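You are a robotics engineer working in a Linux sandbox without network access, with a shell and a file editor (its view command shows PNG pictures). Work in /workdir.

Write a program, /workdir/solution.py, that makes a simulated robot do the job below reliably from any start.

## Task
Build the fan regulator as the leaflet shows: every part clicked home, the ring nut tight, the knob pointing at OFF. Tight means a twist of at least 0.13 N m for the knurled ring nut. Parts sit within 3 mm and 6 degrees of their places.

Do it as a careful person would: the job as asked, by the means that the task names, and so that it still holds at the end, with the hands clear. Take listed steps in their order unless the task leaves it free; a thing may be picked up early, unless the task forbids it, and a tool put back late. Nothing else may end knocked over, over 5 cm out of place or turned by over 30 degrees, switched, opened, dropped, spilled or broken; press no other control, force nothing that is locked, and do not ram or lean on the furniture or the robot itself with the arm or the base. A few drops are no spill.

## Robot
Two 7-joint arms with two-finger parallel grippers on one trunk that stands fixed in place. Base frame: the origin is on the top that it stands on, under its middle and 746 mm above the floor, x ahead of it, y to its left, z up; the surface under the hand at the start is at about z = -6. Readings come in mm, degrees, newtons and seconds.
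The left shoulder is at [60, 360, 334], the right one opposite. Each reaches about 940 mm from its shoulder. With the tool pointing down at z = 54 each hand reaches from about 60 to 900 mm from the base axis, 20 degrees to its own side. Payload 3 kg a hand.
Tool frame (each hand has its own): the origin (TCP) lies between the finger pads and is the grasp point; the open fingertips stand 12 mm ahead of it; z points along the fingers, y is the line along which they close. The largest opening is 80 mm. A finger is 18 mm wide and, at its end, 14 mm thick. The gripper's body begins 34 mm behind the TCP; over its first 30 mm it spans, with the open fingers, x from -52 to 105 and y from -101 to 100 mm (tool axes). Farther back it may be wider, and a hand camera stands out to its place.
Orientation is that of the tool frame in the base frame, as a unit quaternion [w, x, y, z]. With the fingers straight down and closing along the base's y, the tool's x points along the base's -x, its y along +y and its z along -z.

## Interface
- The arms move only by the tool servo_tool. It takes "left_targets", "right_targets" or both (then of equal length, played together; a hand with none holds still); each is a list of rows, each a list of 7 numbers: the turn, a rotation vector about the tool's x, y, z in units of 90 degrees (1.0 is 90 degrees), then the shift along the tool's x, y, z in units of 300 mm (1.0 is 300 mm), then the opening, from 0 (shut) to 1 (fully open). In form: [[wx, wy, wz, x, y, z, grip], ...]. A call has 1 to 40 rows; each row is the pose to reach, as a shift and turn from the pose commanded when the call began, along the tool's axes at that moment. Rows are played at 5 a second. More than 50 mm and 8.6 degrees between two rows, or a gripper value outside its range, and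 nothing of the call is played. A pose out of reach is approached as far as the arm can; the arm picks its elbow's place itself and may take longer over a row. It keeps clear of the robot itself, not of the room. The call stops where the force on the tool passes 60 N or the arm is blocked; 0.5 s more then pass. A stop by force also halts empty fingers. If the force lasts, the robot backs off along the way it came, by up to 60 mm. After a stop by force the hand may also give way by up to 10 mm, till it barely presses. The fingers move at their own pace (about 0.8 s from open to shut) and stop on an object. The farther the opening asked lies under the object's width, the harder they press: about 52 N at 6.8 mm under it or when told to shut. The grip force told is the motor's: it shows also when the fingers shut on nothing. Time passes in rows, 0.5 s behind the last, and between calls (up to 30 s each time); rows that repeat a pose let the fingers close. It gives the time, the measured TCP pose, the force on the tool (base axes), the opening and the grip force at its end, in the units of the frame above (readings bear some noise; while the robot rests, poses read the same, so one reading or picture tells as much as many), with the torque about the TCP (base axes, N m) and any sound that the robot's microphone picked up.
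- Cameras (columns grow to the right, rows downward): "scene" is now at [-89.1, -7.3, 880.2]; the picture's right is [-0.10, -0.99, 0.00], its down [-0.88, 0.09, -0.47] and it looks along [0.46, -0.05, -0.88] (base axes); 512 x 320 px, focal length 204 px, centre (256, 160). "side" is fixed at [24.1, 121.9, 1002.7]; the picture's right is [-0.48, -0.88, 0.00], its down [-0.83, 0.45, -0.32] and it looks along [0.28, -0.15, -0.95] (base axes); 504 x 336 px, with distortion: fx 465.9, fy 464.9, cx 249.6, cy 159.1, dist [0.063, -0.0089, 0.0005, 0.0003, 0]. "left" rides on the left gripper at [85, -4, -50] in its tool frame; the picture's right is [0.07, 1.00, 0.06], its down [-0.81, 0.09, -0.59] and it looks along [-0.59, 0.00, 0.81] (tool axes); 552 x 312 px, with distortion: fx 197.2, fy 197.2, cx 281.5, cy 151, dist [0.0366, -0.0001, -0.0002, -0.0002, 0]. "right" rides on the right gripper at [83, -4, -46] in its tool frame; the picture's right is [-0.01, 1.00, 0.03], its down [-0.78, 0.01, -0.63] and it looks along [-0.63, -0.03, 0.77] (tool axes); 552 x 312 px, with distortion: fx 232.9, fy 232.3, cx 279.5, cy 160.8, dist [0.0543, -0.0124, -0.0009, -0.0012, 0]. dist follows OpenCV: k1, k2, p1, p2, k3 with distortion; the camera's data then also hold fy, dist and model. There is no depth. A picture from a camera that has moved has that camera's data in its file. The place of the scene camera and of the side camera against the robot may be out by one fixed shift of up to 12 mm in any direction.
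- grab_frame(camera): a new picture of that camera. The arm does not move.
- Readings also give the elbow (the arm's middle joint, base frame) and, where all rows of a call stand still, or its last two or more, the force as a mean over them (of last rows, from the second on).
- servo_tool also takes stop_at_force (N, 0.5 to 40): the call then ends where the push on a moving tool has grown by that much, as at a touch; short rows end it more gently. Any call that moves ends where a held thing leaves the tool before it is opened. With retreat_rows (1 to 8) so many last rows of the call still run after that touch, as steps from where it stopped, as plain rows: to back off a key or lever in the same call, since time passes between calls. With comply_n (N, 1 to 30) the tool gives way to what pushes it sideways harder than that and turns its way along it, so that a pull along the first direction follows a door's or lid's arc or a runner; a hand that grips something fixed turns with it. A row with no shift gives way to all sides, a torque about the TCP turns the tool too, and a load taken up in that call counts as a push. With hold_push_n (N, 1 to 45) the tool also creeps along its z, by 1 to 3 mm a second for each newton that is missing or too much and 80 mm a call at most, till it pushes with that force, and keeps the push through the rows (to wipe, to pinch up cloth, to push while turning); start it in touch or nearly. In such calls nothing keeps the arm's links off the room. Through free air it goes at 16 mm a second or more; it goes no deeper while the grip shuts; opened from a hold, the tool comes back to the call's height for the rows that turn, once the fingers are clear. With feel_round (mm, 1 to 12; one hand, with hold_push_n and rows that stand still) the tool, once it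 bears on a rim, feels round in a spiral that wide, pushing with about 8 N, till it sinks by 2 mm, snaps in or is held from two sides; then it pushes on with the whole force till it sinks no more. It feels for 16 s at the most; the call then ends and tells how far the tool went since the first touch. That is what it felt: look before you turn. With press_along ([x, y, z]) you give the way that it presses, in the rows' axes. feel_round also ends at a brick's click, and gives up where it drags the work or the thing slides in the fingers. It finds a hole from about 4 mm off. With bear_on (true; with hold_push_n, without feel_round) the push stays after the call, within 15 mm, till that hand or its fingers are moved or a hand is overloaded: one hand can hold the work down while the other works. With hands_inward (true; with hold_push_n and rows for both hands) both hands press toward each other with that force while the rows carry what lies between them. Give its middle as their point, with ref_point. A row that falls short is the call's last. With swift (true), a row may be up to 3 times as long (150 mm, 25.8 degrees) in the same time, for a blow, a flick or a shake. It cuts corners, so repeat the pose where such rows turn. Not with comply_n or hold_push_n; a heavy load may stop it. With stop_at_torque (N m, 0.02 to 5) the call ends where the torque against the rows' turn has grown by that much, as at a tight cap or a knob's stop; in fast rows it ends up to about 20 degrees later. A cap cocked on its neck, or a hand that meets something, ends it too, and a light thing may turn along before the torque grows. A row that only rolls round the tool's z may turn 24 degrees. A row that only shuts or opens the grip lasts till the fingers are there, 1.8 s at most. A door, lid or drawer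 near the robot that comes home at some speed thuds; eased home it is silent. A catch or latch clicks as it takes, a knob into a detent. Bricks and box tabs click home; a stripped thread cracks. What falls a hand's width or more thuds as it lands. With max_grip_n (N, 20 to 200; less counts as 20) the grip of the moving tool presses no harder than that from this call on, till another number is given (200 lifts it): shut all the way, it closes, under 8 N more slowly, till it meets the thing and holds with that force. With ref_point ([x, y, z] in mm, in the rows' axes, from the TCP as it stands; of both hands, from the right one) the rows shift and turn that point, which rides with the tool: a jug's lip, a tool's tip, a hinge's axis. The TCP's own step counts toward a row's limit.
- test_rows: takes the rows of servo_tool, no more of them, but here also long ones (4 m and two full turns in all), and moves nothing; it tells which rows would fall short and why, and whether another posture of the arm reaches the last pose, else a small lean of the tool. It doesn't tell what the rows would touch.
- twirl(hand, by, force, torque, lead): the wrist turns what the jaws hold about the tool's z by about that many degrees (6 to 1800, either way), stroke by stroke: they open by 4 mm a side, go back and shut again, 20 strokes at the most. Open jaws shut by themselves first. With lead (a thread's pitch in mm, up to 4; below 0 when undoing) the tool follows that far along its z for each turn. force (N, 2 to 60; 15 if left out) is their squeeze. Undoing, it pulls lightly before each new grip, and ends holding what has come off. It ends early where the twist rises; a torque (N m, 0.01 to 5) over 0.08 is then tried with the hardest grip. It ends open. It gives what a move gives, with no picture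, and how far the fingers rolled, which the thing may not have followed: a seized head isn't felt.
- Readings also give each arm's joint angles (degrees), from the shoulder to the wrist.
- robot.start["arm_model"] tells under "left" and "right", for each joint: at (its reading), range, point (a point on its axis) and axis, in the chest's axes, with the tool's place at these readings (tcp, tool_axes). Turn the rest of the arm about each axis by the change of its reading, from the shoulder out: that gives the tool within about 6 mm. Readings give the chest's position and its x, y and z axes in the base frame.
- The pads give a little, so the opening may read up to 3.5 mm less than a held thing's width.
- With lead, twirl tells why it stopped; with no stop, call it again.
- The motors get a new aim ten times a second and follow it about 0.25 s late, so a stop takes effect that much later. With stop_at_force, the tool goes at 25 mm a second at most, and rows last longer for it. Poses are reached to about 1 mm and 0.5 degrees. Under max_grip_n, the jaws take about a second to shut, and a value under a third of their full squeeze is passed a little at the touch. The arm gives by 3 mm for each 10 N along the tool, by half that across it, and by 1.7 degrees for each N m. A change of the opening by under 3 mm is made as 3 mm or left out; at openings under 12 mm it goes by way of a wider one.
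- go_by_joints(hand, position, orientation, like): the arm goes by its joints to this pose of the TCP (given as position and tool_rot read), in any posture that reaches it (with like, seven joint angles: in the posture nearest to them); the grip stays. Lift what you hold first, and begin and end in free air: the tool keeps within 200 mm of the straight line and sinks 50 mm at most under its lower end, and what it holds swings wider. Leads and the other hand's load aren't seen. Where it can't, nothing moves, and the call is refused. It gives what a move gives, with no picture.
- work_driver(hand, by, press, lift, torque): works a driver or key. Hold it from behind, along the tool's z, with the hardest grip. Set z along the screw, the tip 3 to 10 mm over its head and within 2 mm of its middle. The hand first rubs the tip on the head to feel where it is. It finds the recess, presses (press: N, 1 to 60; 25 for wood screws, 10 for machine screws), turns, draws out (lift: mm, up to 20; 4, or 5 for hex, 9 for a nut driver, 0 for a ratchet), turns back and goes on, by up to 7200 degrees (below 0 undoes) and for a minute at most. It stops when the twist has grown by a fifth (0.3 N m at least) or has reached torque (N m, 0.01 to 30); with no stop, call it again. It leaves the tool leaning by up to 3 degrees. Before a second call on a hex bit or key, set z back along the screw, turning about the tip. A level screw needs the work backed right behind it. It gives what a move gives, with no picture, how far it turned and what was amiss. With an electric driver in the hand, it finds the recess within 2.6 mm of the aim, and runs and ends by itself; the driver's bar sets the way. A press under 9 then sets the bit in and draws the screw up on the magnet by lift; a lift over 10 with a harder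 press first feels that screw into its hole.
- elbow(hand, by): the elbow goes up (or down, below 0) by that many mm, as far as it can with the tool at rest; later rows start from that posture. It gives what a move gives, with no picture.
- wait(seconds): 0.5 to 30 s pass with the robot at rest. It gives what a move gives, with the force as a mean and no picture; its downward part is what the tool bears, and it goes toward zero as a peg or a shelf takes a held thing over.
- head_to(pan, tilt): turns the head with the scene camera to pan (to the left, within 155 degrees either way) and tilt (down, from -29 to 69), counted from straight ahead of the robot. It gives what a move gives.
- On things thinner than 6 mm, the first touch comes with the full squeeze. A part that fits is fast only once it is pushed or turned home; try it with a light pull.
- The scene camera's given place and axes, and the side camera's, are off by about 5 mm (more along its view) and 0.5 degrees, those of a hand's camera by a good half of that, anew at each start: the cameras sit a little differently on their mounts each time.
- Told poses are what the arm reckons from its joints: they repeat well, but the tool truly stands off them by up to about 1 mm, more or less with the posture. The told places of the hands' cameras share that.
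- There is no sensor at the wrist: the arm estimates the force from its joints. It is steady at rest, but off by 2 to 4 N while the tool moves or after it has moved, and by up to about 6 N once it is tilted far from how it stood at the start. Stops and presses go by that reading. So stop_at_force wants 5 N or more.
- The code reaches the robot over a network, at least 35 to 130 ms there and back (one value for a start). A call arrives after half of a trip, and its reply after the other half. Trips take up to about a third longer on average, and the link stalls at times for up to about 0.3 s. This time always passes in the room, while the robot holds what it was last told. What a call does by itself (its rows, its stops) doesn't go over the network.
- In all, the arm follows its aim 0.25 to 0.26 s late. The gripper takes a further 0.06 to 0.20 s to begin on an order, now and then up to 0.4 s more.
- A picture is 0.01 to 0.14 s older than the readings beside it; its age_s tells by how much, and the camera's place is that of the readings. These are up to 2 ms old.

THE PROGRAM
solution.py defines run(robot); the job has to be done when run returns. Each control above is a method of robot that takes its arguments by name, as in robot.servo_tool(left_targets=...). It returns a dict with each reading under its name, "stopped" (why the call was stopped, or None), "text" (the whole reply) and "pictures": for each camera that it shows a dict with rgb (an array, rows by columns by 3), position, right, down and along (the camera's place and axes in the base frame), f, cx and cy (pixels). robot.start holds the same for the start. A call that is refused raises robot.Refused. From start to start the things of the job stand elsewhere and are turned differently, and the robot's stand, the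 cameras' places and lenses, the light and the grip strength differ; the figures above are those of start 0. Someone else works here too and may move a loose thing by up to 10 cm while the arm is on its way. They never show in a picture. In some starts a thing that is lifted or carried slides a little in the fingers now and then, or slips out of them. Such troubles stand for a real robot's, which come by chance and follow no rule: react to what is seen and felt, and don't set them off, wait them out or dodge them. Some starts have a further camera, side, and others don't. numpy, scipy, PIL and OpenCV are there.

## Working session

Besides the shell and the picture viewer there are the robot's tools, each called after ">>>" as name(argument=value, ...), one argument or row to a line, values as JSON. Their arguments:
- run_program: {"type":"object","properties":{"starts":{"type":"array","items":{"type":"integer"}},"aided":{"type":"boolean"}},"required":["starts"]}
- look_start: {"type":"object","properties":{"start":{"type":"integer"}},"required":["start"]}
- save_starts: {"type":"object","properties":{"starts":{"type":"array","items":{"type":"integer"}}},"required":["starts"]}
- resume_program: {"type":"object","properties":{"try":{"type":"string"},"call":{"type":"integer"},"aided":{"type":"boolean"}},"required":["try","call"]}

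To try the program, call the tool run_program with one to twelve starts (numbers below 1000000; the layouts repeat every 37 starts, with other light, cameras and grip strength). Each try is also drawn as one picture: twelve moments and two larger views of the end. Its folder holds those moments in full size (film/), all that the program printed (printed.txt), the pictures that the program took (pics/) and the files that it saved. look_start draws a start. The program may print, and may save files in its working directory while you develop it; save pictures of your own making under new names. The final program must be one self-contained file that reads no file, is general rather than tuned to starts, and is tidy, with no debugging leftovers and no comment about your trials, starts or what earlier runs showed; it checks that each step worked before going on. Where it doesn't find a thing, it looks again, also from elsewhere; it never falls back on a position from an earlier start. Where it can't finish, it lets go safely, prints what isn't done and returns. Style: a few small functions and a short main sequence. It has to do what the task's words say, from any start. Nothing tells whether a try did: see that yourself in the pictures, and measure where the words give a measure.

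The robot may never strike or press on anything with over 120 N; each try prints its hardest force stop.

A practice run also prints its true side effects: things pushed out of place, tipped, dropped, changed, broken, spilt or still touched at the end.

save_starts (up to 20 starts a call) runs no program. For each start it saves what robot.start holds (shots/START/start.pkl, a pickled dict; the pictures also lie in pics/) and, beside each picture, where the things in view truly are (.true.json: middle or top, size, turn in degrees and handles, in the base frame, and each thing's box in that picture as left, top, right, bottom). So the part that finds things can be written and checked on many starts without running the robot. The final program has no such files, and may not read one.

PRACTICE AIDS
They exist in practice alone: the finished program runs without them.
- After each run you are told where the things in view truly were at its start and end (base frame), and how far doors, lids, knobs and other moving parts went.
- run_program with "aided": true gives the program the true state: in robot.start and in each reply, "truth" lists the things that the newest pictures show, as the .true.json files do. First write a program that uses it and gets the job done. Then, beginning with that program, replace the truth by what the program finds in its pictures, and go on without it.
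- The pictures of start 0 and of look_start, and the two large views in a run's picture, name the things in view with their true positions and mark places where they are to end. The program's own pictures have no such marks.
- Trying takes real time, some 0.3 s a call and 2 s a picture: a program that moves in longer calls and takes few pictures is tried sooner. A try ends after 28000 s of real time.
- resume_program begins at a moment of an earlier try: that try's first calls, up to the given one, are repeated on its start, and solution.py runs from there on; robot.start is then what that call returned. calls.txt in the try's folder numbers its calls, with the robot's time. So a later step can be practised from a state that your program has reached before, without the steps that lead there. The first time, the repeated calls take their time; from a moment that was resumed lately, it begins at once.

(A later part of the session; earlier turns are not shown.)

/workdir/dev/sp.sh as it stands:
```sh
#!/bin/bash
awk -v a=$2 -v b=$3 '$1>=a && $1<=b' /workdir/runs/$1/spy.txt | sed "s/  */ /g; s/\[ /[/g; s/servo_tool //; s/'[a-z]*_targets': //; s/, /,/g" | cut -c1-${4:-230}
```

```bash
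cd /workdir/dev && cat c_kit.py d_move.py
```

```text
# ---------------------------------------------------------------- the kit
# Sizes are nominal; the kit's true scale is measured. The nest's frame has its origin on the
# mat under the base's middle, x along the base to the robot's right and y toward the leaflet.

class Part:
    """A part of the kit.

    The seat is its place in the nest's frame, and free is how much of its foot the fingers
    must leave free there. Its outline looks the same after each of the turns; its marks
    (middle, half breadth, half length) then tell which way round it is.
    """

    def __init__(self, name, colours, shape, seat, free, turns=(), marks=(), lead=12):
        self.name, self.colours, self.shape, self.free, self.lead = name, colours, shape, free, lead
        self.seat, self.marks = np.array(seat, float), np.array(marks)
        self.round = len(shape.corners[0]) == 48
        self.size = np.ptp(shape.corners[0], axis=0)
        self.small = self.size.max() < 40
        self.middle = self.size[2] / 2 * Z
        self.ways_round = spins(2 if self.small and not self.round else 1)
        self.turns = np.array([shift(self.middle) @ pose @ shift(-self.middle) for pose in turns])


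def spins(count):
    return [turn(360 * k / count * Z) for k in range(count)]


def block(name, colour, size, x, marks=None):
    """A block for a pocket of the board. Unless it has other marks, labels lie near its top."""
    width, depth, height = size
    labels = [((side * width / 2, 0, height - 5), 3.2 * Z, -6 * side * Y) for side in (1, -1)]
    return Part(name, [colour], Shape([(outline(width, depth), 0, height)], spacing=1.2),
                (x, 0, 14), 7.5, FLIPS, marks or labels)


FLIPS = [np.eye(4), turn(180 * X)]

# A colour: hue and how far off it may be, least and most saturation, least and most lightness.
ANY = (-9, 9)
GREEN, BLUE = (170, 40, 0.2, 9, *ANY), (245, 30, 0.33, 9, *ANY)
YELLOW, BRASS = (80, 17, 0.5, 9, -0.6, 9), (77, 15, 0.45, 9, *ANY)
RED, BROWN, MAROON = (25, 29, 0.4, 9, *ANY), (42, 25, 0.22, 1.2, -9, 0.4), (15, 30, 0.12, 0.9, -9, 0.4)
WHITE, BLACK, GLARE = (0, 180, 0, 0.42, -0.1, 9), (0, 180, 0, 0.28, -9, 0.2), (0, 180, 0, 0.8, 0.35, 9)

POCKETS = [(-45, 10, 22), (-27, 12, 27), (0, 26, 30), (24, 8, 18), (36.5, 9, 32), (50, 10, 20)]
BOARD = Part("circuit board", [GREEN], Shape(
    [(outline(116, 48, 2), 0, 6)],
    [(outline(w + 0.3, d + 0.3, x=x), 6) for x, w, d in POCKETS] + [(circle(4, x, 19), 6) for x in (-50, 50)],
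    spacing=2), (0, 0, 12), 0.6, spins(2), [((x, 19, 6), 3 * Y, -4 * X) for x in (-50, 50)])
SWITCH = Part("rotary switch", [BROWN, BRASS], Shape(
    [(outline(26, 30), 0, 18), (circle(9), 18, 37), (circle(6), 37, 51)]), (0, 0, 14), 7.5)
LARGE = block("large capacitor", YELLOW, (11.6, 26.6, 19), -27)
MEDIUM = block("medium capacitor", BLUE, (9.6, 21.6, 17), -45)
SMALL = block("small capacitor", RED, (7.6, 17.6, 15), 24)
RESISTOR = block("ceramic resistor", WHITE, (9, 32, 16), 36.5)
TERMINAL = block("terminal block", GREEN, (10, 20, 15), 50, [(15.3 * Z, 3.2 * X, 7 * Y)])
COVER = Part("cover", [WHITE], Shape(
    [(outline(128, 58, 4), 0, 30), (circle(3.5, -20, -20), 30, 33)], [(circle(10.5), 30)],
    spacing=2), (0, 0, 8.3), 16, spins(2), [((-20, -20, 31), 5 * X, 4 * Y)], lead=33)
DIAL = Part("dial plate", [MAROON], Shape(
    [(outline(54, 54, 5), 0, 4)], [(circle(10), 4), (circle(4, -20, -20), 4)]),
    (0, 0, 38.6), 0.5, spins(4), [((0, 20.5, 4), 4 * Y, -7 * X), ((-20, -20, 4), 3 * X, 3 * Y)], lead=32)
NUT = Part("ring nut", [BRASS], Shape([(circle(23.6), 0, 7)], [(circle(10), 6.8)], spacing=1.2),
           (0, 0, 43), 1.2, lead=28)
KNOB = Part("knob", [BLACK], Shape([(circle(30), 0, 18, 0.94)], [(outline(2.4, 11.6, y=7.1), 18.2)]),
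            (0, 0, 52.7), 2, [flip @ spin for flip in FLIPS for spin in spins(48)],
            [((0, 7.2, 18.2), 3.6 * X, 4 * Y)], lead=17)
PARTS = [BOARD, SWITCH, SMALL, MEDIUM, LARGE, TERMINAL, RESISTOR, COVER, DIAL, NUT, KNOB]

SIDES = list(itertools.product((1, -1), (1, -1)))
NEST = Shape([(outline(128, 58, 4), 0, 8), (outline(120.5, 51.5, 2), 8, 12)]
             + [(circle(3.5, x, 19), 12, 19.3) for x in (-50, 50)]
             + [(outline(32, 9.6, y=35.1 * v), 0, 6.2) for v in (1, -1)]
             + [(outline(9.6, 14.6, x=70.2 * u), 0, 6.2) for u in (1, -1)]
             + [(outline(9.6, 24.5, x=70.2 * u, y=27.65 * v), 0, 6.2) for u, v in SIDES]
             + [(outline(24.6, 9.6, x=62.7 * u, y=35.1 * v), 0, 6.2) for u, v in SIDES], spacing=2.5)
MAT = Shape([(outline(700, 250, y=-10), -12, 0)], spacing=8)
RESTS = Shape([(outline(8, 56, x=x, y=40), 0, 12) for x in (-245, -185)]
              + [(outline(30, 30, x=285, y=52), 0, 12)], spacing=500)
TABLE = Shape([(outline(4000, 4000), -500, -12)], spacing=500)
HEADROOM = Shape([(outline(4000, 4000), -500, 45)], spacing=500)
WALLS = Shape([(outline(400, 4000, x=x), 0, 2000) for x in (-920, 920)] + [(outline(4000, 400, y=610), 0, 2000)],
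              spacing=500)
LEAFLET = Shape([(outline(420, 297, y=148.5), -3, 0)], spacing=8)
LEAFLET_ROOM = Shape([(outline(430, 320, y=148.5), -160, 3)], spacing=500)
LEAFLET_LEAN = 60.0

# The robot's trunk and the room that it keeps round its arms' feet, in the base frame; and their flat plates.
STAND = Shape([(circle(120), -20, 20), (circle(80), 0, 900)]
              + [(circle(178, 60, 360 * v), 0, 450) for v in (1, -1)]
              + [(circle(198, 60, 360 * v), 40, 85) for v in (1, -1)], spacing=500)
PLATES = Shape([(outline(259, 190, x=29.5, y=355 * v), -20, 0) for v in (1, -1)], spacing=500)

# ---------------------------------------------------------------- moving about

def box_points(low, high, spacing):
    """Points over the surface of a box."""
    axes = [np.linspace(a, b, int(np.ceil((b - a) / spacing)) + 1) for a, b in zip(low, high)]
    points = np.stack(np.meshgrid(*axes), -1).reshape(-1, 3)
    return points[np.any((points == low) | (points == high), 1)]


FINGER_POINTS = np.vstack([box_points(c.min(0), c.max(0), 3.6) for c in FINGER.corners])
BODY_POINTS = np.vstack([box_points([-24, -103, -60], [24, 103, -32], 7),
                         box_points([-34, -103, -100], [34, 103, -70], 30),
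                         box_points([-52.5, -20, -80], [-24, 20, -45], 12),
                         *[np.c_[circle(124)[::2], np.full(12, z)] for z in range(-105, -300, -45)]])
CAMERA_POINTS = box_points([-24, -16, -28], [24, 16, 1], 10)


def hand_points(arm, tool, opening):
    return np.vstack([finger.outer(FINGER_POINTS) for finger in fingers(tool, opening)]
                     + [apply(tool, BODY_POINTS), apply(tool @ arm.mount, CAMERA_POINTS)])


def is_clear(points, obstacles, margin):
    for thing in obstacles:
        local = thing.inner(points)
        near = (local > thing.shape.low - margin) & (local < thing.shape.high + margin)
        near = near[:, 0] & near[:, 1] & near[:, 2]
        if near.any() and thing.shape.distance(local[near]).min() < margin:
            return False
    return True


def raised(pose, height):
    return shift(max(height - pose[2, 3], 0) * Z) @ pose


def routes(arm, goal, obstacles):
    """Clear ways to the goal: up, across and down, the shortest first."""
    hub = hand_pose([370, 200 * arm.sign, 0], -35 * arm.sign)
    for lift, stops in [(0, []), (40, []), (90, []), (90, [hub]), (200, []), (200, [hub]), (330, [hub])]:
        height = min(arm.position[2], goal[2, 3], 150) + lift
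        corners = [raised(pose, height) for pose in [arm.pose, *stops, goal]]
        across = [pose for a, b in zip(corners, corners[1:]) for pose in arm.sweep(a, b)]
        if all(is_clear(swept_points(arm, pose), obstacles, 9) for pose in across[:-1]):
            yield through(arm.pose, [corners[0], *across, goal])


def swept_points(arm, tool):
    points = hand_points(arm, tool, max(arm.width, arm.opening))
    return np.vstack([points, apply(tool, arm.load.outer(arm.load.shape.edges[::3, :3]))]) if arm.load else points


def suits_elbow(arm, path, walls, twist):
    """Whether the elbow stays off the walls along the path, and the upper arm within this twist."""
    postures = np.array(list(arm.postures_along(path)))
    elbows = np.array([arm.forward(joints)[2] for joints in postures[::2]])
    return (abs(postures[:, 2]).max() < max(abs(arm.joints[2]) + 20, twist)
            and all(wall.distance(elbows).min() > min(wall.distance(elbows[0]) - 5, 135) for wall in walls))


def travel(bench, arm, goal, onward=(), twist=80):
    """Takes the hand to the goal if it can get there and on through the onward poses."""
    arm.raise_elbow()
    for path in itertools.islice(routes(arm, goal, bench.airspace()), 4):
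        whole = path + through(goal, list(onward))
        if not suits_elbow(arm, whole, bench.walls, twist): log("   ELBOW", twist, arm.side, arm.joints, goal[:3, 3], arm.posture(goal), list(arm.postures_along(whole))[-1].round())  # DEBUG
        if suits_elbow(arm, whole, bench.walls, twist) and arm.can_follow(whole):
            if twist > 80: log("   PARK TWISTED", arm.side, arm.joints)  # DEBUG
            stop = arm.play(path)
            if stop: log("   stopped", stop[:120], arm.position, arm.joints)  # DEBUG
            if stop and "near the other arm" not in stop:
                raise Failed("the part slipped out" if "left the tool" in stop else "the arm was stopped on its way")
            if arm.is_at(goal, 15, 8) and not arm.is_at(goal, 1.5, 1):
                arm.wait()
                arm.settle(goal)
            if not arm.is_at(goal, 5, 3): log("   travel missed", arm.side, goal[:3, 3], arm.position, arm.joints, arm.reply["stopped"])  # DEBUG
            return arm.is_at(goal, 5, 3)
    return False


PARKED = [10, -2, 0, 48, 0, 134, 10]


def park(bench, arm):
    """Raises the arm high above everything, where it can untwist without swinging."""
    home = arm.forward(PARKED)[0]
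    arrived = arm.is_at(home, 50, 3) or any(travel(bench, arm, shift(-40 * Z) @ home, (), twist) for twist in (80, 160))
    if not arrived:
        log("   PARK BY JOINTS", arm.side, arm.position, arm.joints)  # DEBUG
        path = line(arm.pose, raised(arm.pose, 300))
        arm.play(path if suits_elbow(arm, path, bench.walls, 160) else path[:2])
    if not arrived or abs(arm.joints - PARKED)[::2].max() > 20:
        before = arm.joints  # DEBUG
        arm.call("go_by_joints", hand=arm.side, position=home[:3, 3].tolist(), orientation=[0, 0, 1, 0], like=PARKED)
        log("   untwist", arm.side, before.round(), "UNWIND ODD %s" % arm.joints if abs(arm.joints - PARKED).max() > 8 else "")  # DEBUG


Viewpoint = collections.namedtuple("Viewpoint", "cost arm pose sight wrist")


def viewpoints(arm, target, ceiling):
    """Poses above the ceiling from which the hand's camera sees the target."""
    inward = unit(np.cross(target - arm.shoulder, Z))
    points = hand_points(arm, np.eye(4), 80)
    for yaw, lean, tilt in itertools.product(range(0, 360, 30), (0, -20, -40, 20), (0, 25)):
        pose = shift(target) @ turn(lean * inward) @ hand_pose([0, 0, 0], yaw, tilt) @ shift(-arm.mount[:3, 3])
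        sight = (pose @ turn(-(34 + tilt / 3) * Y))[:3, 2]
        distance = max((apply(pose, points)[:, 2].min() - ceiling) / sight[2], 135)
        pose = shift(-distance * sight) @ pose
        strain = arm.strain(pose) if distance < 240 and sight[2] < -0.55 else np.inf
        if strain < 1.5:
            yield Viewpoint(strain + (abs(lean) + tilt + distance) / 100, arm, pose, sight, arm.posture(pose)[6])


def look_around(bench, arms, target, count=3):
    """Pictures of the target from different sides."""
    obstacles, views, taken = bench.obstacles(), [], []
    tall = [thing for thing in obstacles if thing.distance(target) > 8]
    options = [option for arm in arms for option in viewpoints(arm, target, bench.ceiling(target))
               if not any(thing.hides(target - 150 * option.sight, np.array([target]), 5)[0] for thing in tall)
               and is_clear(hand_points(arm, option.pose, 80), obstacles, 10)]

    def cost(option):
        likeness = sum(max(1 - angle_between(option.sight, sight) / 50, 0) for sight in taken)
        detour = abs(option.wrist - option.arm.joints[6]) / 600 + 2 * (option.arm is not bench.active)
        return option.cost + 2.5 * likeness + detour

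    for _ in range(min(len(options), 25)):
        options.sort(key=cost)
        option = options.pop(0)
        option.arm.opening = 80
        if bench.go(option.arm, option.pose):
            views.append(option.arm.look())
            taken.append(option.sight)
        if len(views) == count:
            break
    return views
```

```bash
cd /workdir/dev && cat v2.py rb.py dbg.py; python v2.py 056_start1017 22,25,34,36,37,38,52,53,72,74,89,91 3 1
```

```text
from util import *
import sys
S=load(sys.argv[1]); tags=sys.argv[2].split(',')
ims=[gam(s['pic']['rgb'],0.75) for i,s in enumerate(S) if s['tag'] in tags or str(i) in tags]
print([i for i,s in enumerate(S) if s['tag'] in tags or str(i) in tags])
mont(ims,int(sys.argv[3]),flip=True,scale=float(sys.argv[4]))
"""Rebuild the bench of a run offline from its logged pictures."""
from util import *
import tru as TR, sys, os, time
TN={'cover':'regulator cover','ring nut':'knurled ring nut','knob':'regulator knob'}
def full(): return module('a_core.py','b_fit.py','c_kit.py','d_move.py','e_see.py','f_plan.py','g_bench.py','h_work.py')
def bench(M,run):
    S=load(run); n=int(run.split('start')[1])%37
    B=M.Bench(types.SimpleNamespace(start=TR.start(n))); arms={a.side:a for a in B.arms}
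    V=[]; T={}
    for i,s in enumerate(S):
        a=arms[s['side']]; a.told_mount=s['told']; a.width=s['width']; v=M.View(s['pic'],s['tool'],a); v.tag=s['tag']; v.index=i; v.truth=s.get('truth')
        T={**T,**{t['name']:t for t in v.truth or []}}; v.T=T; V.append(v)
    pre=[v for v in V if v.tag=='']; survey=[v for v in pre if v.camera[2,3]>270]
    f=f'/tmp/rb_{run}.pkl'
    if not os.path.exists(f):
        for a in B.arms: a.mount=a.told_mount
        mat,_=M.find_mat(survey); out={}
        for a in B.arms:
            N,q=M.fit(mat.like(M.NEST),[v for v in pre if v.arm is a],[5,5,5,0,0,2,0.03,5,3,5,0.4,0.4,0.4],(16,8,5,3,2,1.5,1.5)); out[a.side]=(a.mount,N.pose,N.scale)
        out['leaflet']=M.find_leaflet(survey,N)[0].pose; pickle.dump(out,open(f,'wb'))
    out=pickle.load(open(f,'rb'))
    for a in B.arms: a.mount,P,s=out[a.side]; B.nests[a]=M.Thing(M.NEST,P,s); a.width=80
    B.leaflet=M.Thing(M.LEAFLET,out['leaflet'])
    return V,survey,B


import pickle,time,traceback,os
np.set_printoptions(suppress=True,linewidth=200,precision=2)
LOG=[]; TAG=['']; TRUTH={}
_logf=open('log.txt','w')
def log(*a): print(*a,file=_logf,flush=True)
def _look(arm):
    r=arm.robot.grab_frame(camera=arm.side); p=dict(r['pictures'][arm.side])
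    if r.get('heard'): log('HEARD IN LOOK',r['heard'])
    v=View(p,camera_pose(p)@inv(arm.told_mount),arm); v.index=len(LOG); v.truth=r.get('truth')
    TRUTH.update({t['name']:t for t in v.truth or []})
    LOG.append(dict(tag=TAG[0],side=arm.side,pic=p,tool=v.tool,width=arm.width,told=arm.told_mount,mount=arm.mount,truth=r.get('truth'),q=arm.joints,t=arm.reply['t']))
    return v
Arm.look=_look
def dump(): pickle.dump(LOG,open('shots.pkl','wb'))
TNAME={'cover':'regulator cover','ring nut':'knurled ring nut','knob':'regulator knob'}
def tru(part): return TRUTH.get(TNAME.get(part.name,part.name))
def brief(t): return t and [t[k] for k in ('centre','yaw','tilt','foot_top_z')]
def versus(part,thing):
    t=tru(part)
    if not thing: return 'none'
    c=thing.outer(part.shape.high[2]/2*Z); tilt=angle_between(thing.pose[:3,2],Z)
    if not t: return '@%s tilt %.0f'%(c.round(1),tilt)
    return 'err %s tilt %.0f/%d'%((c-t['centre']).round(1),tilt,t['tilt'])+(' yaw %.0f'%wrap(bearing(thing.pose[:3,0])-t['yaw']) if tilt<10 else '')
class Spy:
    def __init__(s,robot): s._r=robot; s.start=robot.start; s.Refused=robot.Refused; s.n=0; s.f=open('spy.txt','w')
    def __getattr__(s,name):
        def call(**kw):
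            s.n+=1; r=getattr(s._r,name)(**kw)
            side=kw.get('hand') or ('left' if 'left_targets' in kw else 'right')
            if name not in ('grab_frame','test_rows'):
                extra={k:v for k,v in r.items() if not k.startswith(('left','right','chest','head')) and k not in ('text','pictures','truth','t','stopped')}
                print(s.n,'t%.0f'%r['t'],name,side[0],{k:(len(v) if 'targets' in k else v) for k,v in kw.items() if k!='hand'},*[r[side+k] for k in ('_position','_contact_force','_moment','_width','_grip_force')],np.round(r[side+'_joint angles']).astype(int).tolist(),r['stopped'] or '',extra or '',file=s.f,flush=True)
            return r
        return call
KEEP_GOING=False
run2=globals().get('run')
def run(robot):
    TRUTH.update({t['name']:t for t in robot.start.get('truth') or []}); t0=time.time()
    try: run2(Spy(robot))
    except Exception: log(traceback.format_exc()); print('EXC')
    finally: dump(); log('real %.0f cpu %.0f pics %d'%(time.time()-t0,time.process_time(),len(LOG)))
[22, 25, 34, 36, 37, 38, 52, 53, 72, 74, 89, 91]
```

View /workdir/dev/m.png

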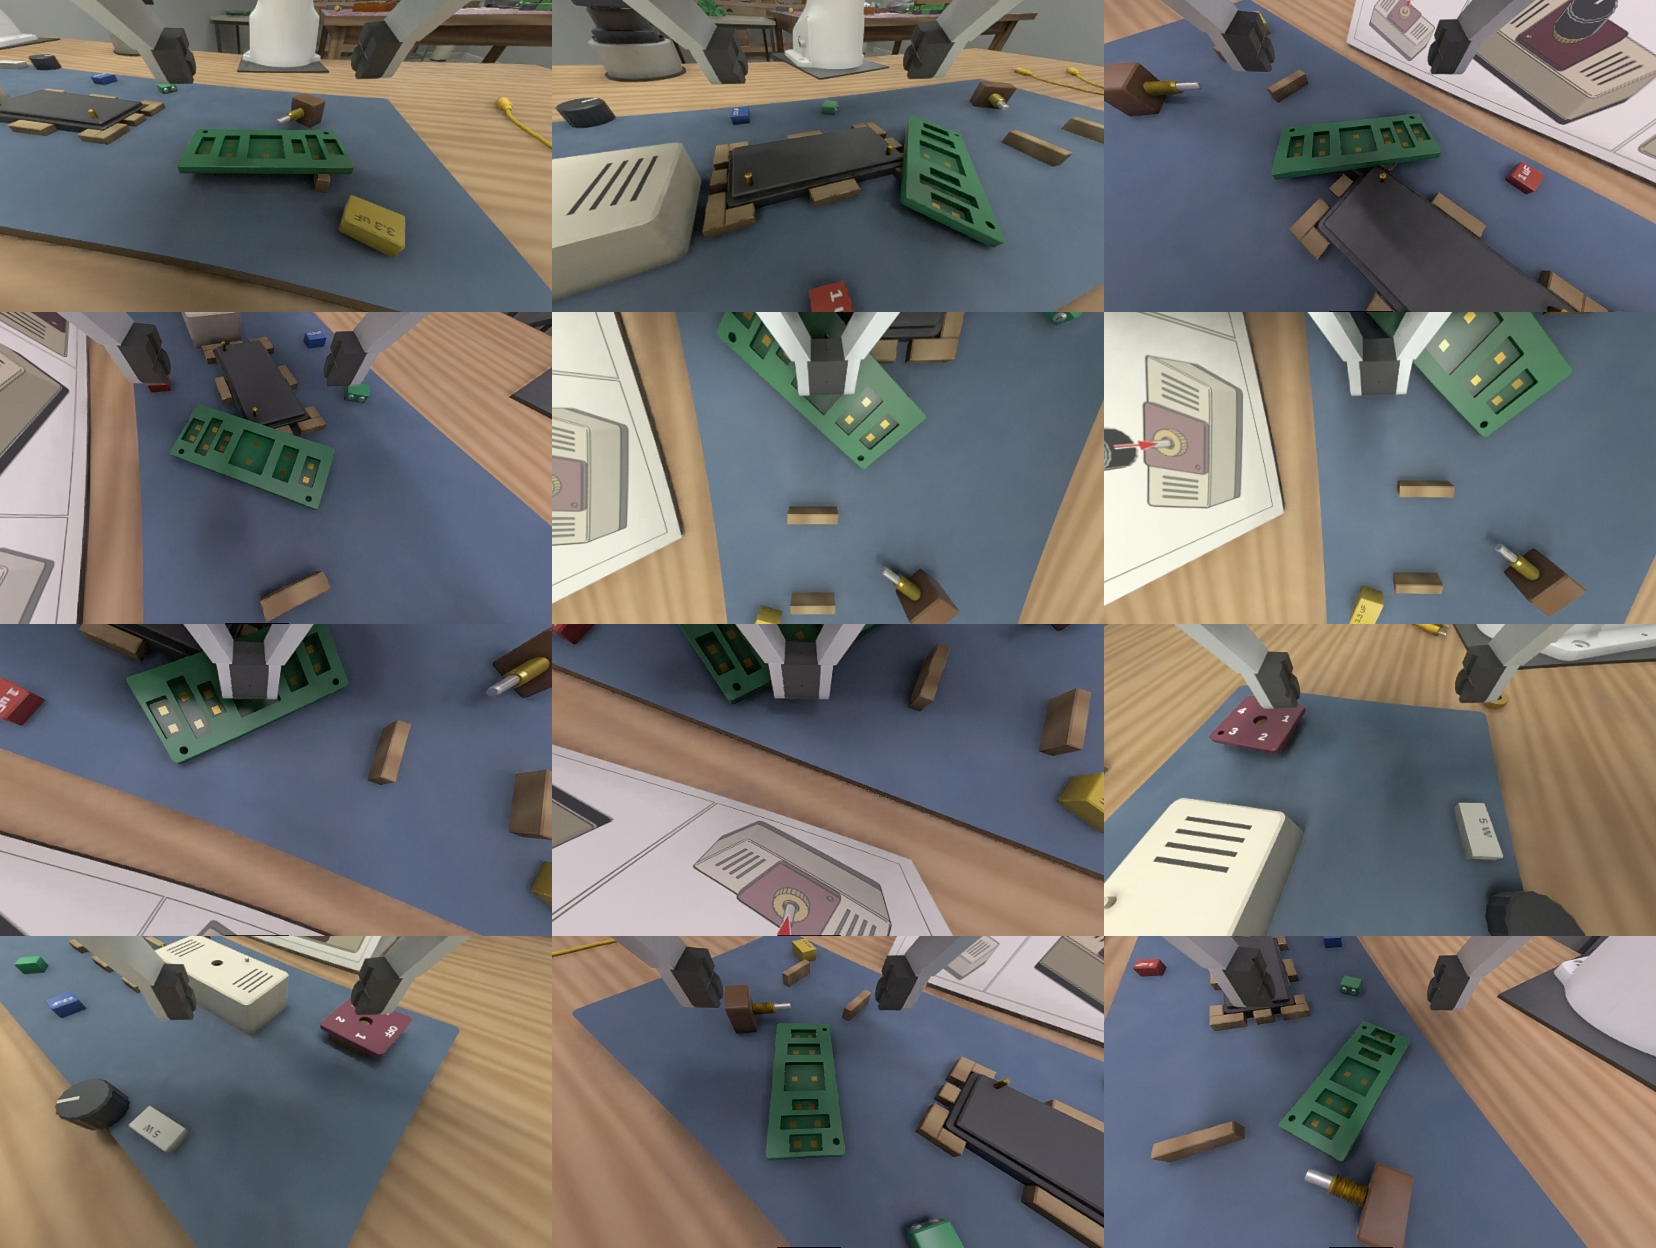

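```bash
cd /workdir/dev && ./sp.sh 056_start1017 100 110; echo; ./sp.sh 056_start1017 340 360; echo;  ./sp.sh 056_start1017 420 470
```

```text
101 t184 l {30} [461.2,314.3,113.0] [0.0,0.3,-0.6] [-0.18,0.06,0.25] 61.9 0.2 [-5,3,11,153,-1,27,44] 
102 t187 l {9} [457.6,314.6,75.0] [-0.7,-0.8,0.3] [0.07,-0.05,0.11] 61.9 0.1 [-2,10,7,156,-5,15,99] 
103 t189 l {6,'stop_at_force': 8} [457.6,314.4,33.1] [-0.6,-1.0,1.2] [0.16,0.04,0.1] 61.9 0.0 [1,18,3,154,-8,8,102] 
104 t190 l {1,'max_grip_n': 200} [457.4,314.5,33.0] [-0.5,0.5,1.1] [0.0,0.01,0.14] 44.8 65.2 [2,18,3,154,-8,8,102] 
105 t192 l {3} [457.1,314.3,75.5] [0.9,0.0,-0.5] [0.11,-0.02,0.15] 44.8 65.0 [-1,9,6,156,-4,15,99] 
107 t196 l {30} [410.4,169.7,76.7] [-0.2,1.0,0.1] [-0.23,0.04,0.03] 0.0 0.0 [-12,12,35,155,-24,16,-5] stopped in row 21 (left hand): the held thing left the tool; the commanded pose is now the measured one {'stopped in row 21 (lef
108 t197 l {1,'max_grip_n': 200} [410.4,169.7,76.6] [0.1,0.7,0.1] [-0.19,0.05,0.03] 0.0 44.6 [-12,12,35,155,-24,16,-5] 
109 t198 l {1,'max_grip_n': 200} [410.4,169.8,76.6] [0.1,0.7,0.1] [-0.2,0.05,0.06] 10.1 0.0 [-12,12,35,155,-24,16,-5] 
110 t199 l {1} [410.4,169.7,76.6] [0.2,0.7,0.1] [-0.2,0.07,0.04] 10.1 0.2 [-12,12,35,155,-24,16,-5] 

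340 t604 elbow l {'by': 150} [468.3,212.1,80.4] [-1.3,0.2,-0.5] [-0.21,-0.12,0.15] 80.1 0.1 [-10,14,27,149,-19,20,-146] 
342 t610 l {21} [426.8,210.1,85.7] [0.9,0.8,0.4] [-0.21,-0.05,0.17] 52.9 0.0 [0,9,20,152,17,26,-44] 
343 t612 l {8,'stop_at_force': 8} [426.6,209.8,29.8] [-1.9,0.4,0.1] [0.01,-0.15,0.03] 52.9 0.0 [1,20,18,151,15,17,-44] 
344 t614 l {1,'max_grip_n': 200} [426.6,209.8,29.8] [-2.0,0.4,0.1] [0.02,-0.17,0.07] 45.1 64.8 [1,20,18,151,15,17,-44] 
345 t615 l {4} [426.5,209.9,52.9] [0.2,-0.8,-0.4] [-0.18,-0.05,0.02] 0.0 48.2 [1,15,19,152,16,20,-44] stopped in row 2 (left hand): the held thing left the tool; the commanded pose is now the measured one {'stopped in row 2 (left 
347 t618 l {13} [287.3,-97.6,78.8] [-1.0,0.5,1.9] [-0.27,-0.05,-0.05] 0.0 48.0 [38,23,24,134,-21,26,-11] 
348 t621 l {7,'stop_at_force': 8} [288.3,-97.9,26.0] [-1.2,0.2,1.7] [-0.3,-0.05,0.05] 0.0 47.8 [41,31,18,132,-26,21,-8] 
349 t622 l {1} [288.5,-97.8,26.2] [-1.3,0.2,1.6] [-0.31,-0.05,0.01] 0.0 47.7 [41,31,18,132,-26,21,-8] 
350 t622 l {1} [288.5,-98.0,25.2] [-0.6,0.2,1.0] [-0.27,-0.01,0.08] 0.0 48.2 [42,31,18,132,-26,21,-8] 
351 t624 l {1,'max_grip_n': 200} [288.4,-98.0,25.2] [-0.6,0.4,0.7] [-0.23,0.0,0.06] 10.1 0.0 [42,31,18,132,-27,20,-7] 
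352 t625 l {4} [288.2,-97.7,75.2] [-1.0,-0.2,-0.3] [-0.12,-0.09,0.24] 10.1 0.1 [38,23,23,134,-22,26,-11] 
353 t626 l {1,'max_grip_n': 200} [288.4,-97.8,75.2] [-0.9,-0.1,0.0] [-0.08,-0.05,0.19] 0.0 49.6 [38,23,23,134,-22,26,-11] 
354 t627 l {1,'max_grip_n': 200} [288.3,-97.8,75.2] [-0.9,-0.1,-0.1] [-0.08,-0.03,0.17] 80.1 0.2 [38,23,23,134,-22,26,-11] 
356 t629 l {3} [283.3,-123.4,75.3] [-0.8,1.2,0.3] [-0.13,0.02,0.28] 80.1 0.0 [40,26,24,130,-21,28,-10] 
359 t634 l {19} [282.9,-103.2,75.8] [-0.8,-0.3,0.3] [0.05,-0.18,0.24] 80.1 0.1 [15,32,45,132,-43,33,-116] 

420 t745 r {7,'stop_at_force': 8} [456.6,177.4,29.9] [1.2,-1.2,1.6] [0.21,0.17,0.06] 52.9 0.1 [46,51,9,85,-6,56,-76] 
421 t745 r {1} [456.5,177.3,29.8] [1.2,-1.1,1.6] [0.2,0.17,0.06] 52.9 0.1 [46,51,9,85,-6,56,-76] 
422 t746 r {1} [455.5,177.1,28.9] [1.3,-0.8,1.7] [0.11,0.07,0.0] 52.9 0.1 [46,52,10,85,-6,56,-76] 
423 t747 r {1} [455.5,177.3,29.2] [0.4,-0.7,1.8] [0.15,0.06,-0.08] 52.9 0.0 [46,51,9,85,-6,55,-76] 
424 t748 r {1} [455.7,177.2,29.6] [0.6,-0.8,1.8] [0.17,0.09,-0.04] 52.9 0.1 [46,51,9,85,-7,56,-76] 
425 t749 r {1,'max_grip_n': 200} [456.5,176.9,29.6] [0.4,-0.6,2.7] [-0.01,0.0,0.02] 45.1 64.6 [45,52,10,85,-6,56,-76] 
426 t750 r {4} [456.3,176.6,83.0] [0.1,-1.6,1.9] [0.14,0.04,0.07] 45.1 64.2 [45,46,10,87,-6,60,-76] 
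428 t755 r {19} [334.6,269.3,80.4] [0.3,-0.7,2.1] [-0.02,0.05,-0.01] 45.1 64.5 [73,43,-7,94,7,43,32] 
429 t756 wait r {'seconds': 0.5} [334.3,268.3,80.0] [-0.3,0.5,2.8] [-0.14,0.01,0.06] 45.1 64.5 [73,43,-7,94,7,43,32] 
430 t757 r {1} [334.3,268.3,80.0] [-0.3,0.5,2.8] [-0.14,0.01,0.07] 45.1 64.7 [73,43,-7,94,7,43,32] 
431 t758 r {1} [334.1,269.2,78.4] [-0.5,1.5,3.0] [-0.25,0.02,0.03] 45.1 64.6 [73,43,-7,94,7,43,32] 
432 t758 r {1} [334.3,268.2,79.8] [-0.2,1.3,2.5] [-0.25,0.15,0.0] 45.1 64.7 [73,43,-7,94,7,43,32] 
433 t759 r {1} [334.4,268.1,78.4] [-1.1,0.8,3.1] [-0.21,-0.04,-0.03] 45.1 64.7 [73,43,-7,94,7,43,32] 
434 t762 r {7,'stop_at_force': 8} [333.8,269.1,25.8] [1.9,-1.9,2.7] [0.2,0.18,0.12] 45.1 64.4 [72,49,-6,92,7,39,32] 
435 t763 r {1} [333.8,269.0,25.9] [1.9,-1.9,2.7] [0.2,0.18,0.12] 45.1 64.5 [72,49,-6,92,7,39,32] 
436 t763 r {1} [334.1,267.8,25.1] [1.3,0.4,3.7] [0.0,0.3,0.01] 45.1 64.7 [72,49,-6,92,7,39,32] 
437 t764 r {1} [334.1,268.0,25.1] [1.0,0.4,3.7] [0.0,0.27,-0.01] 45.1 64.5 [72,49,-6,92,7,39,32] 
438 t765 r {1,'max_grip_n': 200} [334.1,268.0,25.0] [1.1,0.5,3.7] [0.0,0.28,0.0] 54.0 0.1 [72,49,-6,92,7,39,32] 
439 t767 r {4} [334.0,268.1,74.4] [0.8,-1.1,0.9] [0.1,0.15,0.03] 54.0 0.0 [72,43,-7,94,6,42,33] 
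440 t768 r {1,'max_grip_n': 200} [334.2,268.2,74.7] [0.7,-1.1,0.8] [0.11,0.14,0.02] 0.0 49.4 [72,43,-7,94,6,42,33] 
441 t769 r {1,'max_grip_n': 200} [334.2,268.2,74.6] [0.8,-1.1,0.8] [0.11,0.16,0.01] 79.5 0.0 [72,43,-7,94,6,42,33] 
443 t772 r {4} [369.2,288.8,74.7] [1.9,-1.2,2.3] [0.1,0.25,-0.11] 79.5 0.1 [69,49,-6,84,7,48,31] 
446 t777 r {22} [349.4,288.0,75.5] [0.3,0.0,2.7] [-0.04,0.03,-0.06] 79.5 0.0 [53,48,16,86,-16,47,-75] 
449 t780 r {15} [353.5,273.3,76.1] [-0.5,-1.8,0.6] [0.07,0.07,0.01] 79.5 0.1 [39,51,32,89,-32,50,-158] 
452 t788 r {30} [359.5,281.1,74.3] [0.6,-0.2,1.8] [0.01,0.2,0.03] 61.3 0.0 [70,47,-7,87,7,46,31] 
453 t789 r {1} [359.2,282.6,74.9] [0.7,-0.8,1.4] [0.09,0.21,-0.09] 61.3 0.1 [71,47,-7,87,7,46,31] 
454 t792 r {7,'stop_at_force': 8} [359.2,282.2,21.4] [1.0,0.7,1.5] [-0.08,0.28,0.08] 61.3 0.0 [70,53,-6,85,7,42,31] 
455 t794 r {1,'max_grip_n': 200} [359.2,282.2,21.4] [0.9,0.7,1.4] [-0.07,0.3,0.08] 44.8 65.0 [70,53,-6,85,7,42,31] 
456 t795 r {4} [358.9,281.7,75.1] [0.0,0.3,2.7] [-0.17,0.03,-0.02] 0.0 0.1 [70,47,-6,87,6,46,32] stopped in row 4 (right hand): the held thing left the tool; the commanded pose is now the measured one {'stopped in row 4 (right han
458 t798 r {10} [380.5,122.4,75.0] [1.5,-0.3,2.2] [0.03,0.24,-0.03] 0.0 49.3 [54,29,3,121,-2,30,-20] 
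459 t798 r {1,'max_grip_n': 200} [380.4,122.6,74.9] [1.5,-0.2,2.2] [0.02,0.25,-0.02] 0.0 49.5 [54,29,3,120,-2,30,-20] 
460 t799 r {1,'max_grip_n': 200} [380.4,122.0,74.7] [2.4,0.6,1.6] [-0.2,0.29,0.04] 10.1 0.0 [54,29,3,121,-2,30,-20] 
461 t800 r {1} [380.4,122.0,74.7] [2.4,0.6,1.6] [-0.2,0.28,0.03] 10.1 0.0 [54,29,3,121,-2,30,-20] 
462 t801 r {1} [380.4,122.1,75.7] [2.1,-0.1,2.1] [-0.12,0.26,0.05] 10.1 0.1 [54,29,3,121,-2,31,-20] 
464 t808 r {30} [460.0,-273.6,708.3] [1.5,0.0,3.5] [-0.05,0.33,0.02] 10.1 0.0 [34,-11,-17,72,-4,119,12] 
465 t809 r {3} [432.2,-294.0,732.1] [-0.1,0.4,0.4] [-0.07,0.14,-0.09] 10.1 0.2 [33,-13,-17,70,-5,123,14] 
466 t810 go_by_joints r {'position': [432.5332067672861,-294.2756220993561,771.7041357256333],'orientation': [0,0,1,0],'like': [10,-2,0,48,0,134,10]} [432.7,-294.7,771.2] [1.2,0.7,1.7] [-0.1,0.16,0.08] 10.1 0.2 [11,-2,-1,48,0,134,
```

```bash
cd /workdir/runs && for d in 04[0-9]_* 05*_*; do n=$(grep -c "left the tool" $d/spy.txt 2>/dev/null); if [ "${n:-0}" -gt 0 ]; then echo "== $d $n"; grep -E "^[a-z].* t[0-9]+ call|slipped|holds 0|left the tool" $d/log.txt | grep -B1 -E "slipped|holds 0" | grep -vE "^--|stopped" | cut -c1-90; fi; done; echo; grep -h "  load" 05[156]_*/log.txt | awk '{print}' | sed 's/\[ */[/g; s/  */ /g' | awk -F'[][]' '{split($2,a," "); if (a[3]>1.5 || a[3]<-1.5) print $0}' | cut -c1-110
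```

```text
== 045_start34 2
== 045_start35 1
== 051_start1008 2
== 053_start32 2
terminal block t1029 call 653
 FAILED the hand holds 0 mm instead of 19 mm t1148 call 724
== 055_start1022 2
== 055_start1027 2
== 056_start1017 3
 FAILED the part slipped out t196 call 107
 FAILED the hand holds 0 mm instead of 46 mm t797 call 458
== 056_start1026 2
 FAILED the part slipped out t675 call 395
== 056_start1033 1
 FAILED the part slipped out t335 call 216 thud
== 056_start1035 1
 FAILED the part slipped out t371 call 235

 load 87 q0.79/0.79 [0. -0.02 1.87] [-0. 0. 0.] @[355.7 63.9 88. ] tilt 0
 load 34 q0.47/0.47 [-0.02 0.15 1.78] [0.3 0.2 0. ] @[371.2 62.4 82.5] tilt 0
 load 101 q0.76/0.76 [0. 0.01 1.66] [-0. -0.1 0. ] @[369.8 27.6 84.3] tilt 0
 load 23 q0.22/0.71 [-0.05 -0.01 2.9 ] [-0. -0.4 -0. ] @[379.8 122.8 62.9] tilt 0
 load 127 q0.43/0.56 [0. -0.02 2.59] [-0. 0. -0.] @[351.4 -13.1 85.5] tilt 0
 load 103 q0.26/0.55 [-0. 0.01 3.06] [0. 0. -0.] @[338.2 -36.5 87.9] tilt 0
 load 70 q0.17/0.71 [-0. -0.03 2.92] [0. 0.1 -0. ] @[354.8 -16.1 90.5] tilt 0
 load 100 q0.46/0.68 [0. -0. 2.19] [-0. 0. 0.] @[358. 116.7 85.7] tilt 0
 load 138 q0.28/0.59 [-0.01 0. 1.77] [-0. 0.1 0. ] @[355.1 163. 82.5] tilt 0
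 load 139 q0.77/0.77 [0. 0. 2.32] [0. -0. -0.] @[357.7 132.2 88.5] tilt 0
```

```bash
cd /workdir/dev && cat a_core.py | sed -n 1,330p
```

```text
"""Builds the fan regulator as its leaflet shows.

The hands' cameras find each part by its colour and measure it by fitting its shape to
several pictures. Parts that lie on a side are stood up on the mat, then each is set in its
place and pressed home. Lengths are in mm, angles in degrees, poses are 4 x 4 matrices.
"""
import collections
import contextlib
import copy
import functools
import itertools
import re

import cv2
import numpy as np
from scipy.spatial.transform import Rotation

X, Y, Z = np.eye(3)
log = print  # DEBUG


class Failed(Exception):
    """A step did not work."""


def best(options):
    """Of pairs of a score and an option, the option that scores highest."""
    return max(options, key=lambda pair: pair[0])[1]


# ---------------------------------------------------------------- geometry

def shift(*offset):
    pose = np.eye(4)
    pose[:3, 3] = offset[0] if len(offset) == 1 else offset
    return pose


def turn(rotvec):
    pose = np.eye(4)
    pose[:3, :3] = cv2.Rodrigues(np.radians(np.asarray(rotvec, float)))[0]
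    return pose


def rotvec_of(pose):
    return Rotation.from_matrix(pose[:3, :3]).as_rotvec(degrees=True)


def placed(pose, position):
    """The pose's orientation at another position."""
    return shift(np.asarray(position) - pose[:3, 3]) @ pose


def apply(pose, points):
    return np.asarray(points) @ pose[:3, :3].T + pose[:3, 3]


inv = np.linalg.inv
norm = np.linalg.norm


def unit(v):
    return v / (norm(v, axis=-1, keepdims=True) + 1e-12)


def wrap(angle, about=0.0):
    return (angle - about + 180.0) % 360.0 - 180.0 + about


def bearing(v):
    return np.degrees(np.arctan2(v[1], v[0]))


def angle_between(a, b):
    return np.degrees(np.arccos(np.clip(unit(a) @ unit(b), -1, 1)))


def swing(a, b):
    """The shortest turn that takes direction a to b, as a rotation vector."""
    return unit(np.cross(a, b)) * angle_between(a, b)


def are_near(a, b, mm, degrees):
    return norm(a[:3, 3] - b[:3, 3]) < mm and norm(rotvec_of(inv(a) @ b)) < degrees


def difference(a, b):
    """The shift and the turn from pose a to b, along the outer axes."""
    return np.r_[b[:3, 3] - a[:3, 3], rotvec_of(b @ inv(a))]


def hand_pose(position, yaw, tilt=0.0):
    """Fingers down, the camera looking along yaw; a positive tilt raises the camera."""
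    return shift(position) @ turn(yaw * Z) @ turn((tilt + 180) * Y)


def line(start, goal, step=40.0, share=1.0):
    """Poses from start to goal, or over a share of that way, close enough together to be rows."""
    way, spin = goal[:3, 3] - start[:3, 3], rotvec_of(inv(start) @ goal)
    count = int(max(norm(way) / step, norm(spin) / 7.5)) + 1
    return [shift(way * t) @ start @ turn(spin * t) for t in np.linspace(0, share, count + 1)[1:]]


def through(start, waypoints):
    return [pose for a, b in zip([start] + waypoints, waypoints) for pose in line(a, b)]


# ---------------------------------------------------------------- arms

class View:
    """A picture of a hand's camera, with the tool's pose at that moment."""

    def __init__(self, picture, tool, arm):
        self.tool, self.arm, self.width = tool, arm, arm.width
        self.rgb = np.asarray(picture["rgb"], np.float32)
        self.focal = np.array([picture["f"], picture.get("fy", picture["f"])])
        self.centre = np.array([picture["cx"], picture["cy"]]) - 0.5
        self.dist = np.asarray(picture.get("dist", np.zeros(5)), float)

    @property
    def camera(self):
        return self.tool @ self.arm.mount

    def project(self, points):
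        local = apply(inv(self.camera), points)
        depth = np.maximum(local[..., 2], 1.0)
        x, y = np.clip(local[..., 0] / depth, -2, 2), np.clip(local[..., 1] / depth, -1.2, 1.2)
        k1, k2, p1, p2, k3 = self.dist
        r2 = np.minimum(x * x + y * y, 1.3 * np.sum((self.centre / self.focal) ** 2))
        radial = 1 + r2 * (k1 + r2 * (k2 + r2 * k3))
        bent = [x * radial + 2 * p1 * x * y + p2 * (r2 + 2 * x * x),
                y * radial + 2 * p2 * x * y + p1 * (r2 + 2 * y * y)]
        return np.stack(bent, -1) * self.focal + self.centre

    def rays(self, pixels):
        flat = (np.asarray(pixels, float).reshape(-1, 1, 2) - self.centre) / self.focal
        flat = cv2.undistortPoints(flat, np.eye(3), self.dist)[:, 0]
        return unit(np.c_[flat, np.ones(len(flat))]) @ self.camera[:3, :3].T

    def on_plane(self, pixels, height):
        rays, eye = self.rays(pixels), self.camera[:3, 3]
        return eye + rays * ((height - eye[2]) / np.minimum(rays[:, 2:], -1e-3))


def camera_pose(picture):
    pose = shift(picture["position"])
    pose[:3, :3] = np.array([picture["right"], picture["down"], picture["along"]]).T
    return pose


class Arm:
    EASY_JOINTS = np.array([[-100, -45, -1, 60, -60, 10, -175], [100, 60, 1, 160, 60, 140, 85]])
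    LAST_JOINTS = np.array([[-150, -70, -2, 32, -115, -25, -203], [150, 90, 2, 173, 115, 170, 113]])

    def __init__(self, robot, side, sounds):
        self.robot, self.side, self.sounds = robot, side, sounds
        self.sign = 1 if side == "left" else -1
        model, chest = robot.start["arm_model"][side], robot.start["chest position"]
        self.links = list(zip(np.add(model["point"], chest), np.array(model["axis"]), model["at"]))
        self.shoulder = self.links[0][0]
        self.opening, self.load = 80.0, None
        self.note(robot.start)
        self.first_pose = self.pose
        self.mount = self.told_mount = inv(self.pose) @ camera_pose(robot.start["pictures"][side])

    def call(self, control, **arguments):
        try:
            return self.note(getattr(self.robot, control)(**arguments))
        except self.robot.Refused as refusal:
            raise Failed(f"the robot refused a call ({refusal})") from refusal

    def note(self, reply):
        w, x, y, z = reply[self.side + "_tool_rot"]
        self.pose = shift(reply[self.side + "_position"])
        self.pose[:3, :3] = Rotation.from_quat([x, y, z, w]).as_matrix()
        self.width = reply[self.side + "_width"]
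        self.force = np.array(reply[self.side + "_contact_force"])
        self.joints = np.array(reply[self.side + "_joint angles"])
        self.elbow = np.array(reply[self.side + "_elbow"])
        self.sounds += re.findall(r"\w+", str(reply.get("heard") or ""))
        self.reply = reply  # DEBUG
        return reply

    @property
    def position(self):
        return self.pose[:3, 3]

    def look(self):
        reply = self.robot.grab_frame(camera=self.side)
        picture = reply["pictures"][self.side]
        return View(picture, camera_pose(picture) @ inv(self.told_mount), self)

    def rows(self, poses):
        rows, spin = [], np.zeros(3)
        for step in inv(self.pose) @ np.array(poses):
            short = rotvec_of(step)
            spin = min(short, short - 360 * unit(short), key=lambda option: norm(option - spin))
            rows.append(np.r_[spin / 90, step[:3, 3] / 300, self.opening / 80].tolist())
        return {self.side + "_targets": rows}

    def play(self, poses, **options):
        """Runs through the poses; tells what stopped the arm, if anything did."""
        for first in range(0, len(poses), 30):
            batch = line(self.pose, poses[first]) + poses[first + 1:first + 30]
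            if stop := self.call("servo_tool", **self.rows(batch[:40]), **options)["stopped"]:
                return stop
        return None

    def is_at(self, pose, mm, degrees):
        return are_near(self.pose, pose, mm, degrees)

    def move(self, goal, step=40.0, **options):
        return self.play(line(self.pose, goal, step), **options)

    def settle(self, goal):
        """Takes out what is left of the way to the goal, bit by bit because short moves overshoot."""
        for _ in range(4):
            if not self.is_at(goal, 0.5, 0.5):
                self.play(line(self.pose, goal, share=0.6))

    def wait(self):
        self.call("wait", seconds=0.5)

    def set_opening(self, opening, most_squeeze=200):
        self.opening = float(np.clip(opening, 0, 80))
        self.play([self.pose], max_grip_n=most_squeeze)

    def can_follow(self, poses):
        poses = poses[::-(len(poses) // 40 + 1)][::-1]
        try:
            reply = self.robot.test_rows(**self.rows(poses))
        except self.robot.Refused as refusal:
            log("   refused", refusal)  # DEBUG
            return False
        if "fall short" in reply["text"]: log("   short", self.side, poses[-1][:3, 3], self.posture(poses[-1]), len(poses), reply["text"].split("(")[1][:70])  # DEBUG
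        return "fall short" not in reply["text"]

    def raise_elbow(self):
        """The elbow drifts sideways as the wrist turns; this brings it up again."""
        out = apply(self.pose, -150 * Z) - self.shoulder
        if abs(unit(np.cross(out, Z)) @ (self.elbow - self.shoulder)) > 90:
            self.call("elbow", hand=self.side, by=150)

    def forward(self, joints):
        """The tool's pose at these joint angles, how it moves with each of them, and the elbow's place."""
        pose, points, axes = np.eye(4), [], []
        for (point, axis, first), angle in zip(self.links, joints):
            points.append(apply(pose, point))
            axes.append(pose[:3, :3] @ axis)
            pose = pose @ shift(point) @ turn((angle - first) * axis) @ shift(-point)
        pose = pose @ self.first_pose
        return pose, np.c_[np.radians(np.cross(axes, pose[:3, 3] - points)), axes].T, points[3]

    def step_toward(self, joints, pose, moving=1):
        """The least turn of the moving joints that takes the tool toward the pose, and how far off it was."""
        reached, slopes, _ = self.forward(joints)
        slopes, error = slopes * moving, difference(reached, pose)
        step = np.linalg.solve(slopes.T @ slopes + 1e-3 * np.eye(7), slopes.T @ error)
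        return step * 30 / max(abs(step).max(), 30), norm(error)

    def postures_along(self, poses):
        """The joint angles that the arm will pick by itself as it runs through the poses."""
        joints = self.joints
        for pose in np.repeat(poses, 2, 0):
            joints = joints + self.step_toward(joints, pose)[0]
            yield joints

    def posture(self, pose):
        """The joint angles that reach the pose with the elbow up, or None."""
        heading = bearing(apply(pose, -150 * Z) - self.shoulder)
        yaw = bearing(-(turn(swing(pose[:3, 2], -Z)) @ pose)[:3, 0])
        joints = np.array([-self.sign * heading, 25, 0, 120, 0, 45, self.sign * (yaw - heading)])
        for _ in range(14):
            step, error = self.step_toward(joints, pose, np.arange(7) != 2)
            if error < 0.3:
                return np.r_[joints[:6], wrap(joints[6], -45)]
            joints = joints + step
        return None

    def strain(self, pose):
        """Zero for an easy pose, about one at a joint's limit, infinite beyond."""
        joints = self.posture(pose)
        if joints is None:
            return np.inf
        used = np.maximum((joints - self.EASY_JOINTS) / (self.LAST_JOINTS - self.EASY_JOINTS), 0)
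        return np.sum(used ** 2) if used.max() < 1 else np.inf

    def sweep(self, start, goal):
        """Poses from start to goal with the joints turning evenly, so that none runs into a limit."""
        first, last = self.posture(start), self.posture(goal)
        if first is None or last is None:
            return line(start, goal)
        fine = [self.forward(joints)[0] for joints in np.linspace(first, last, int(abs(last - first).max() / 1.5) + 2)]
        poses = [start]
        for pose, beyond in zip(fine, fine[1:]):
            if len(line(poses[-1], beyond)) > 1:
                poses.append(pose)
        return poses[1:] + [goal]
```

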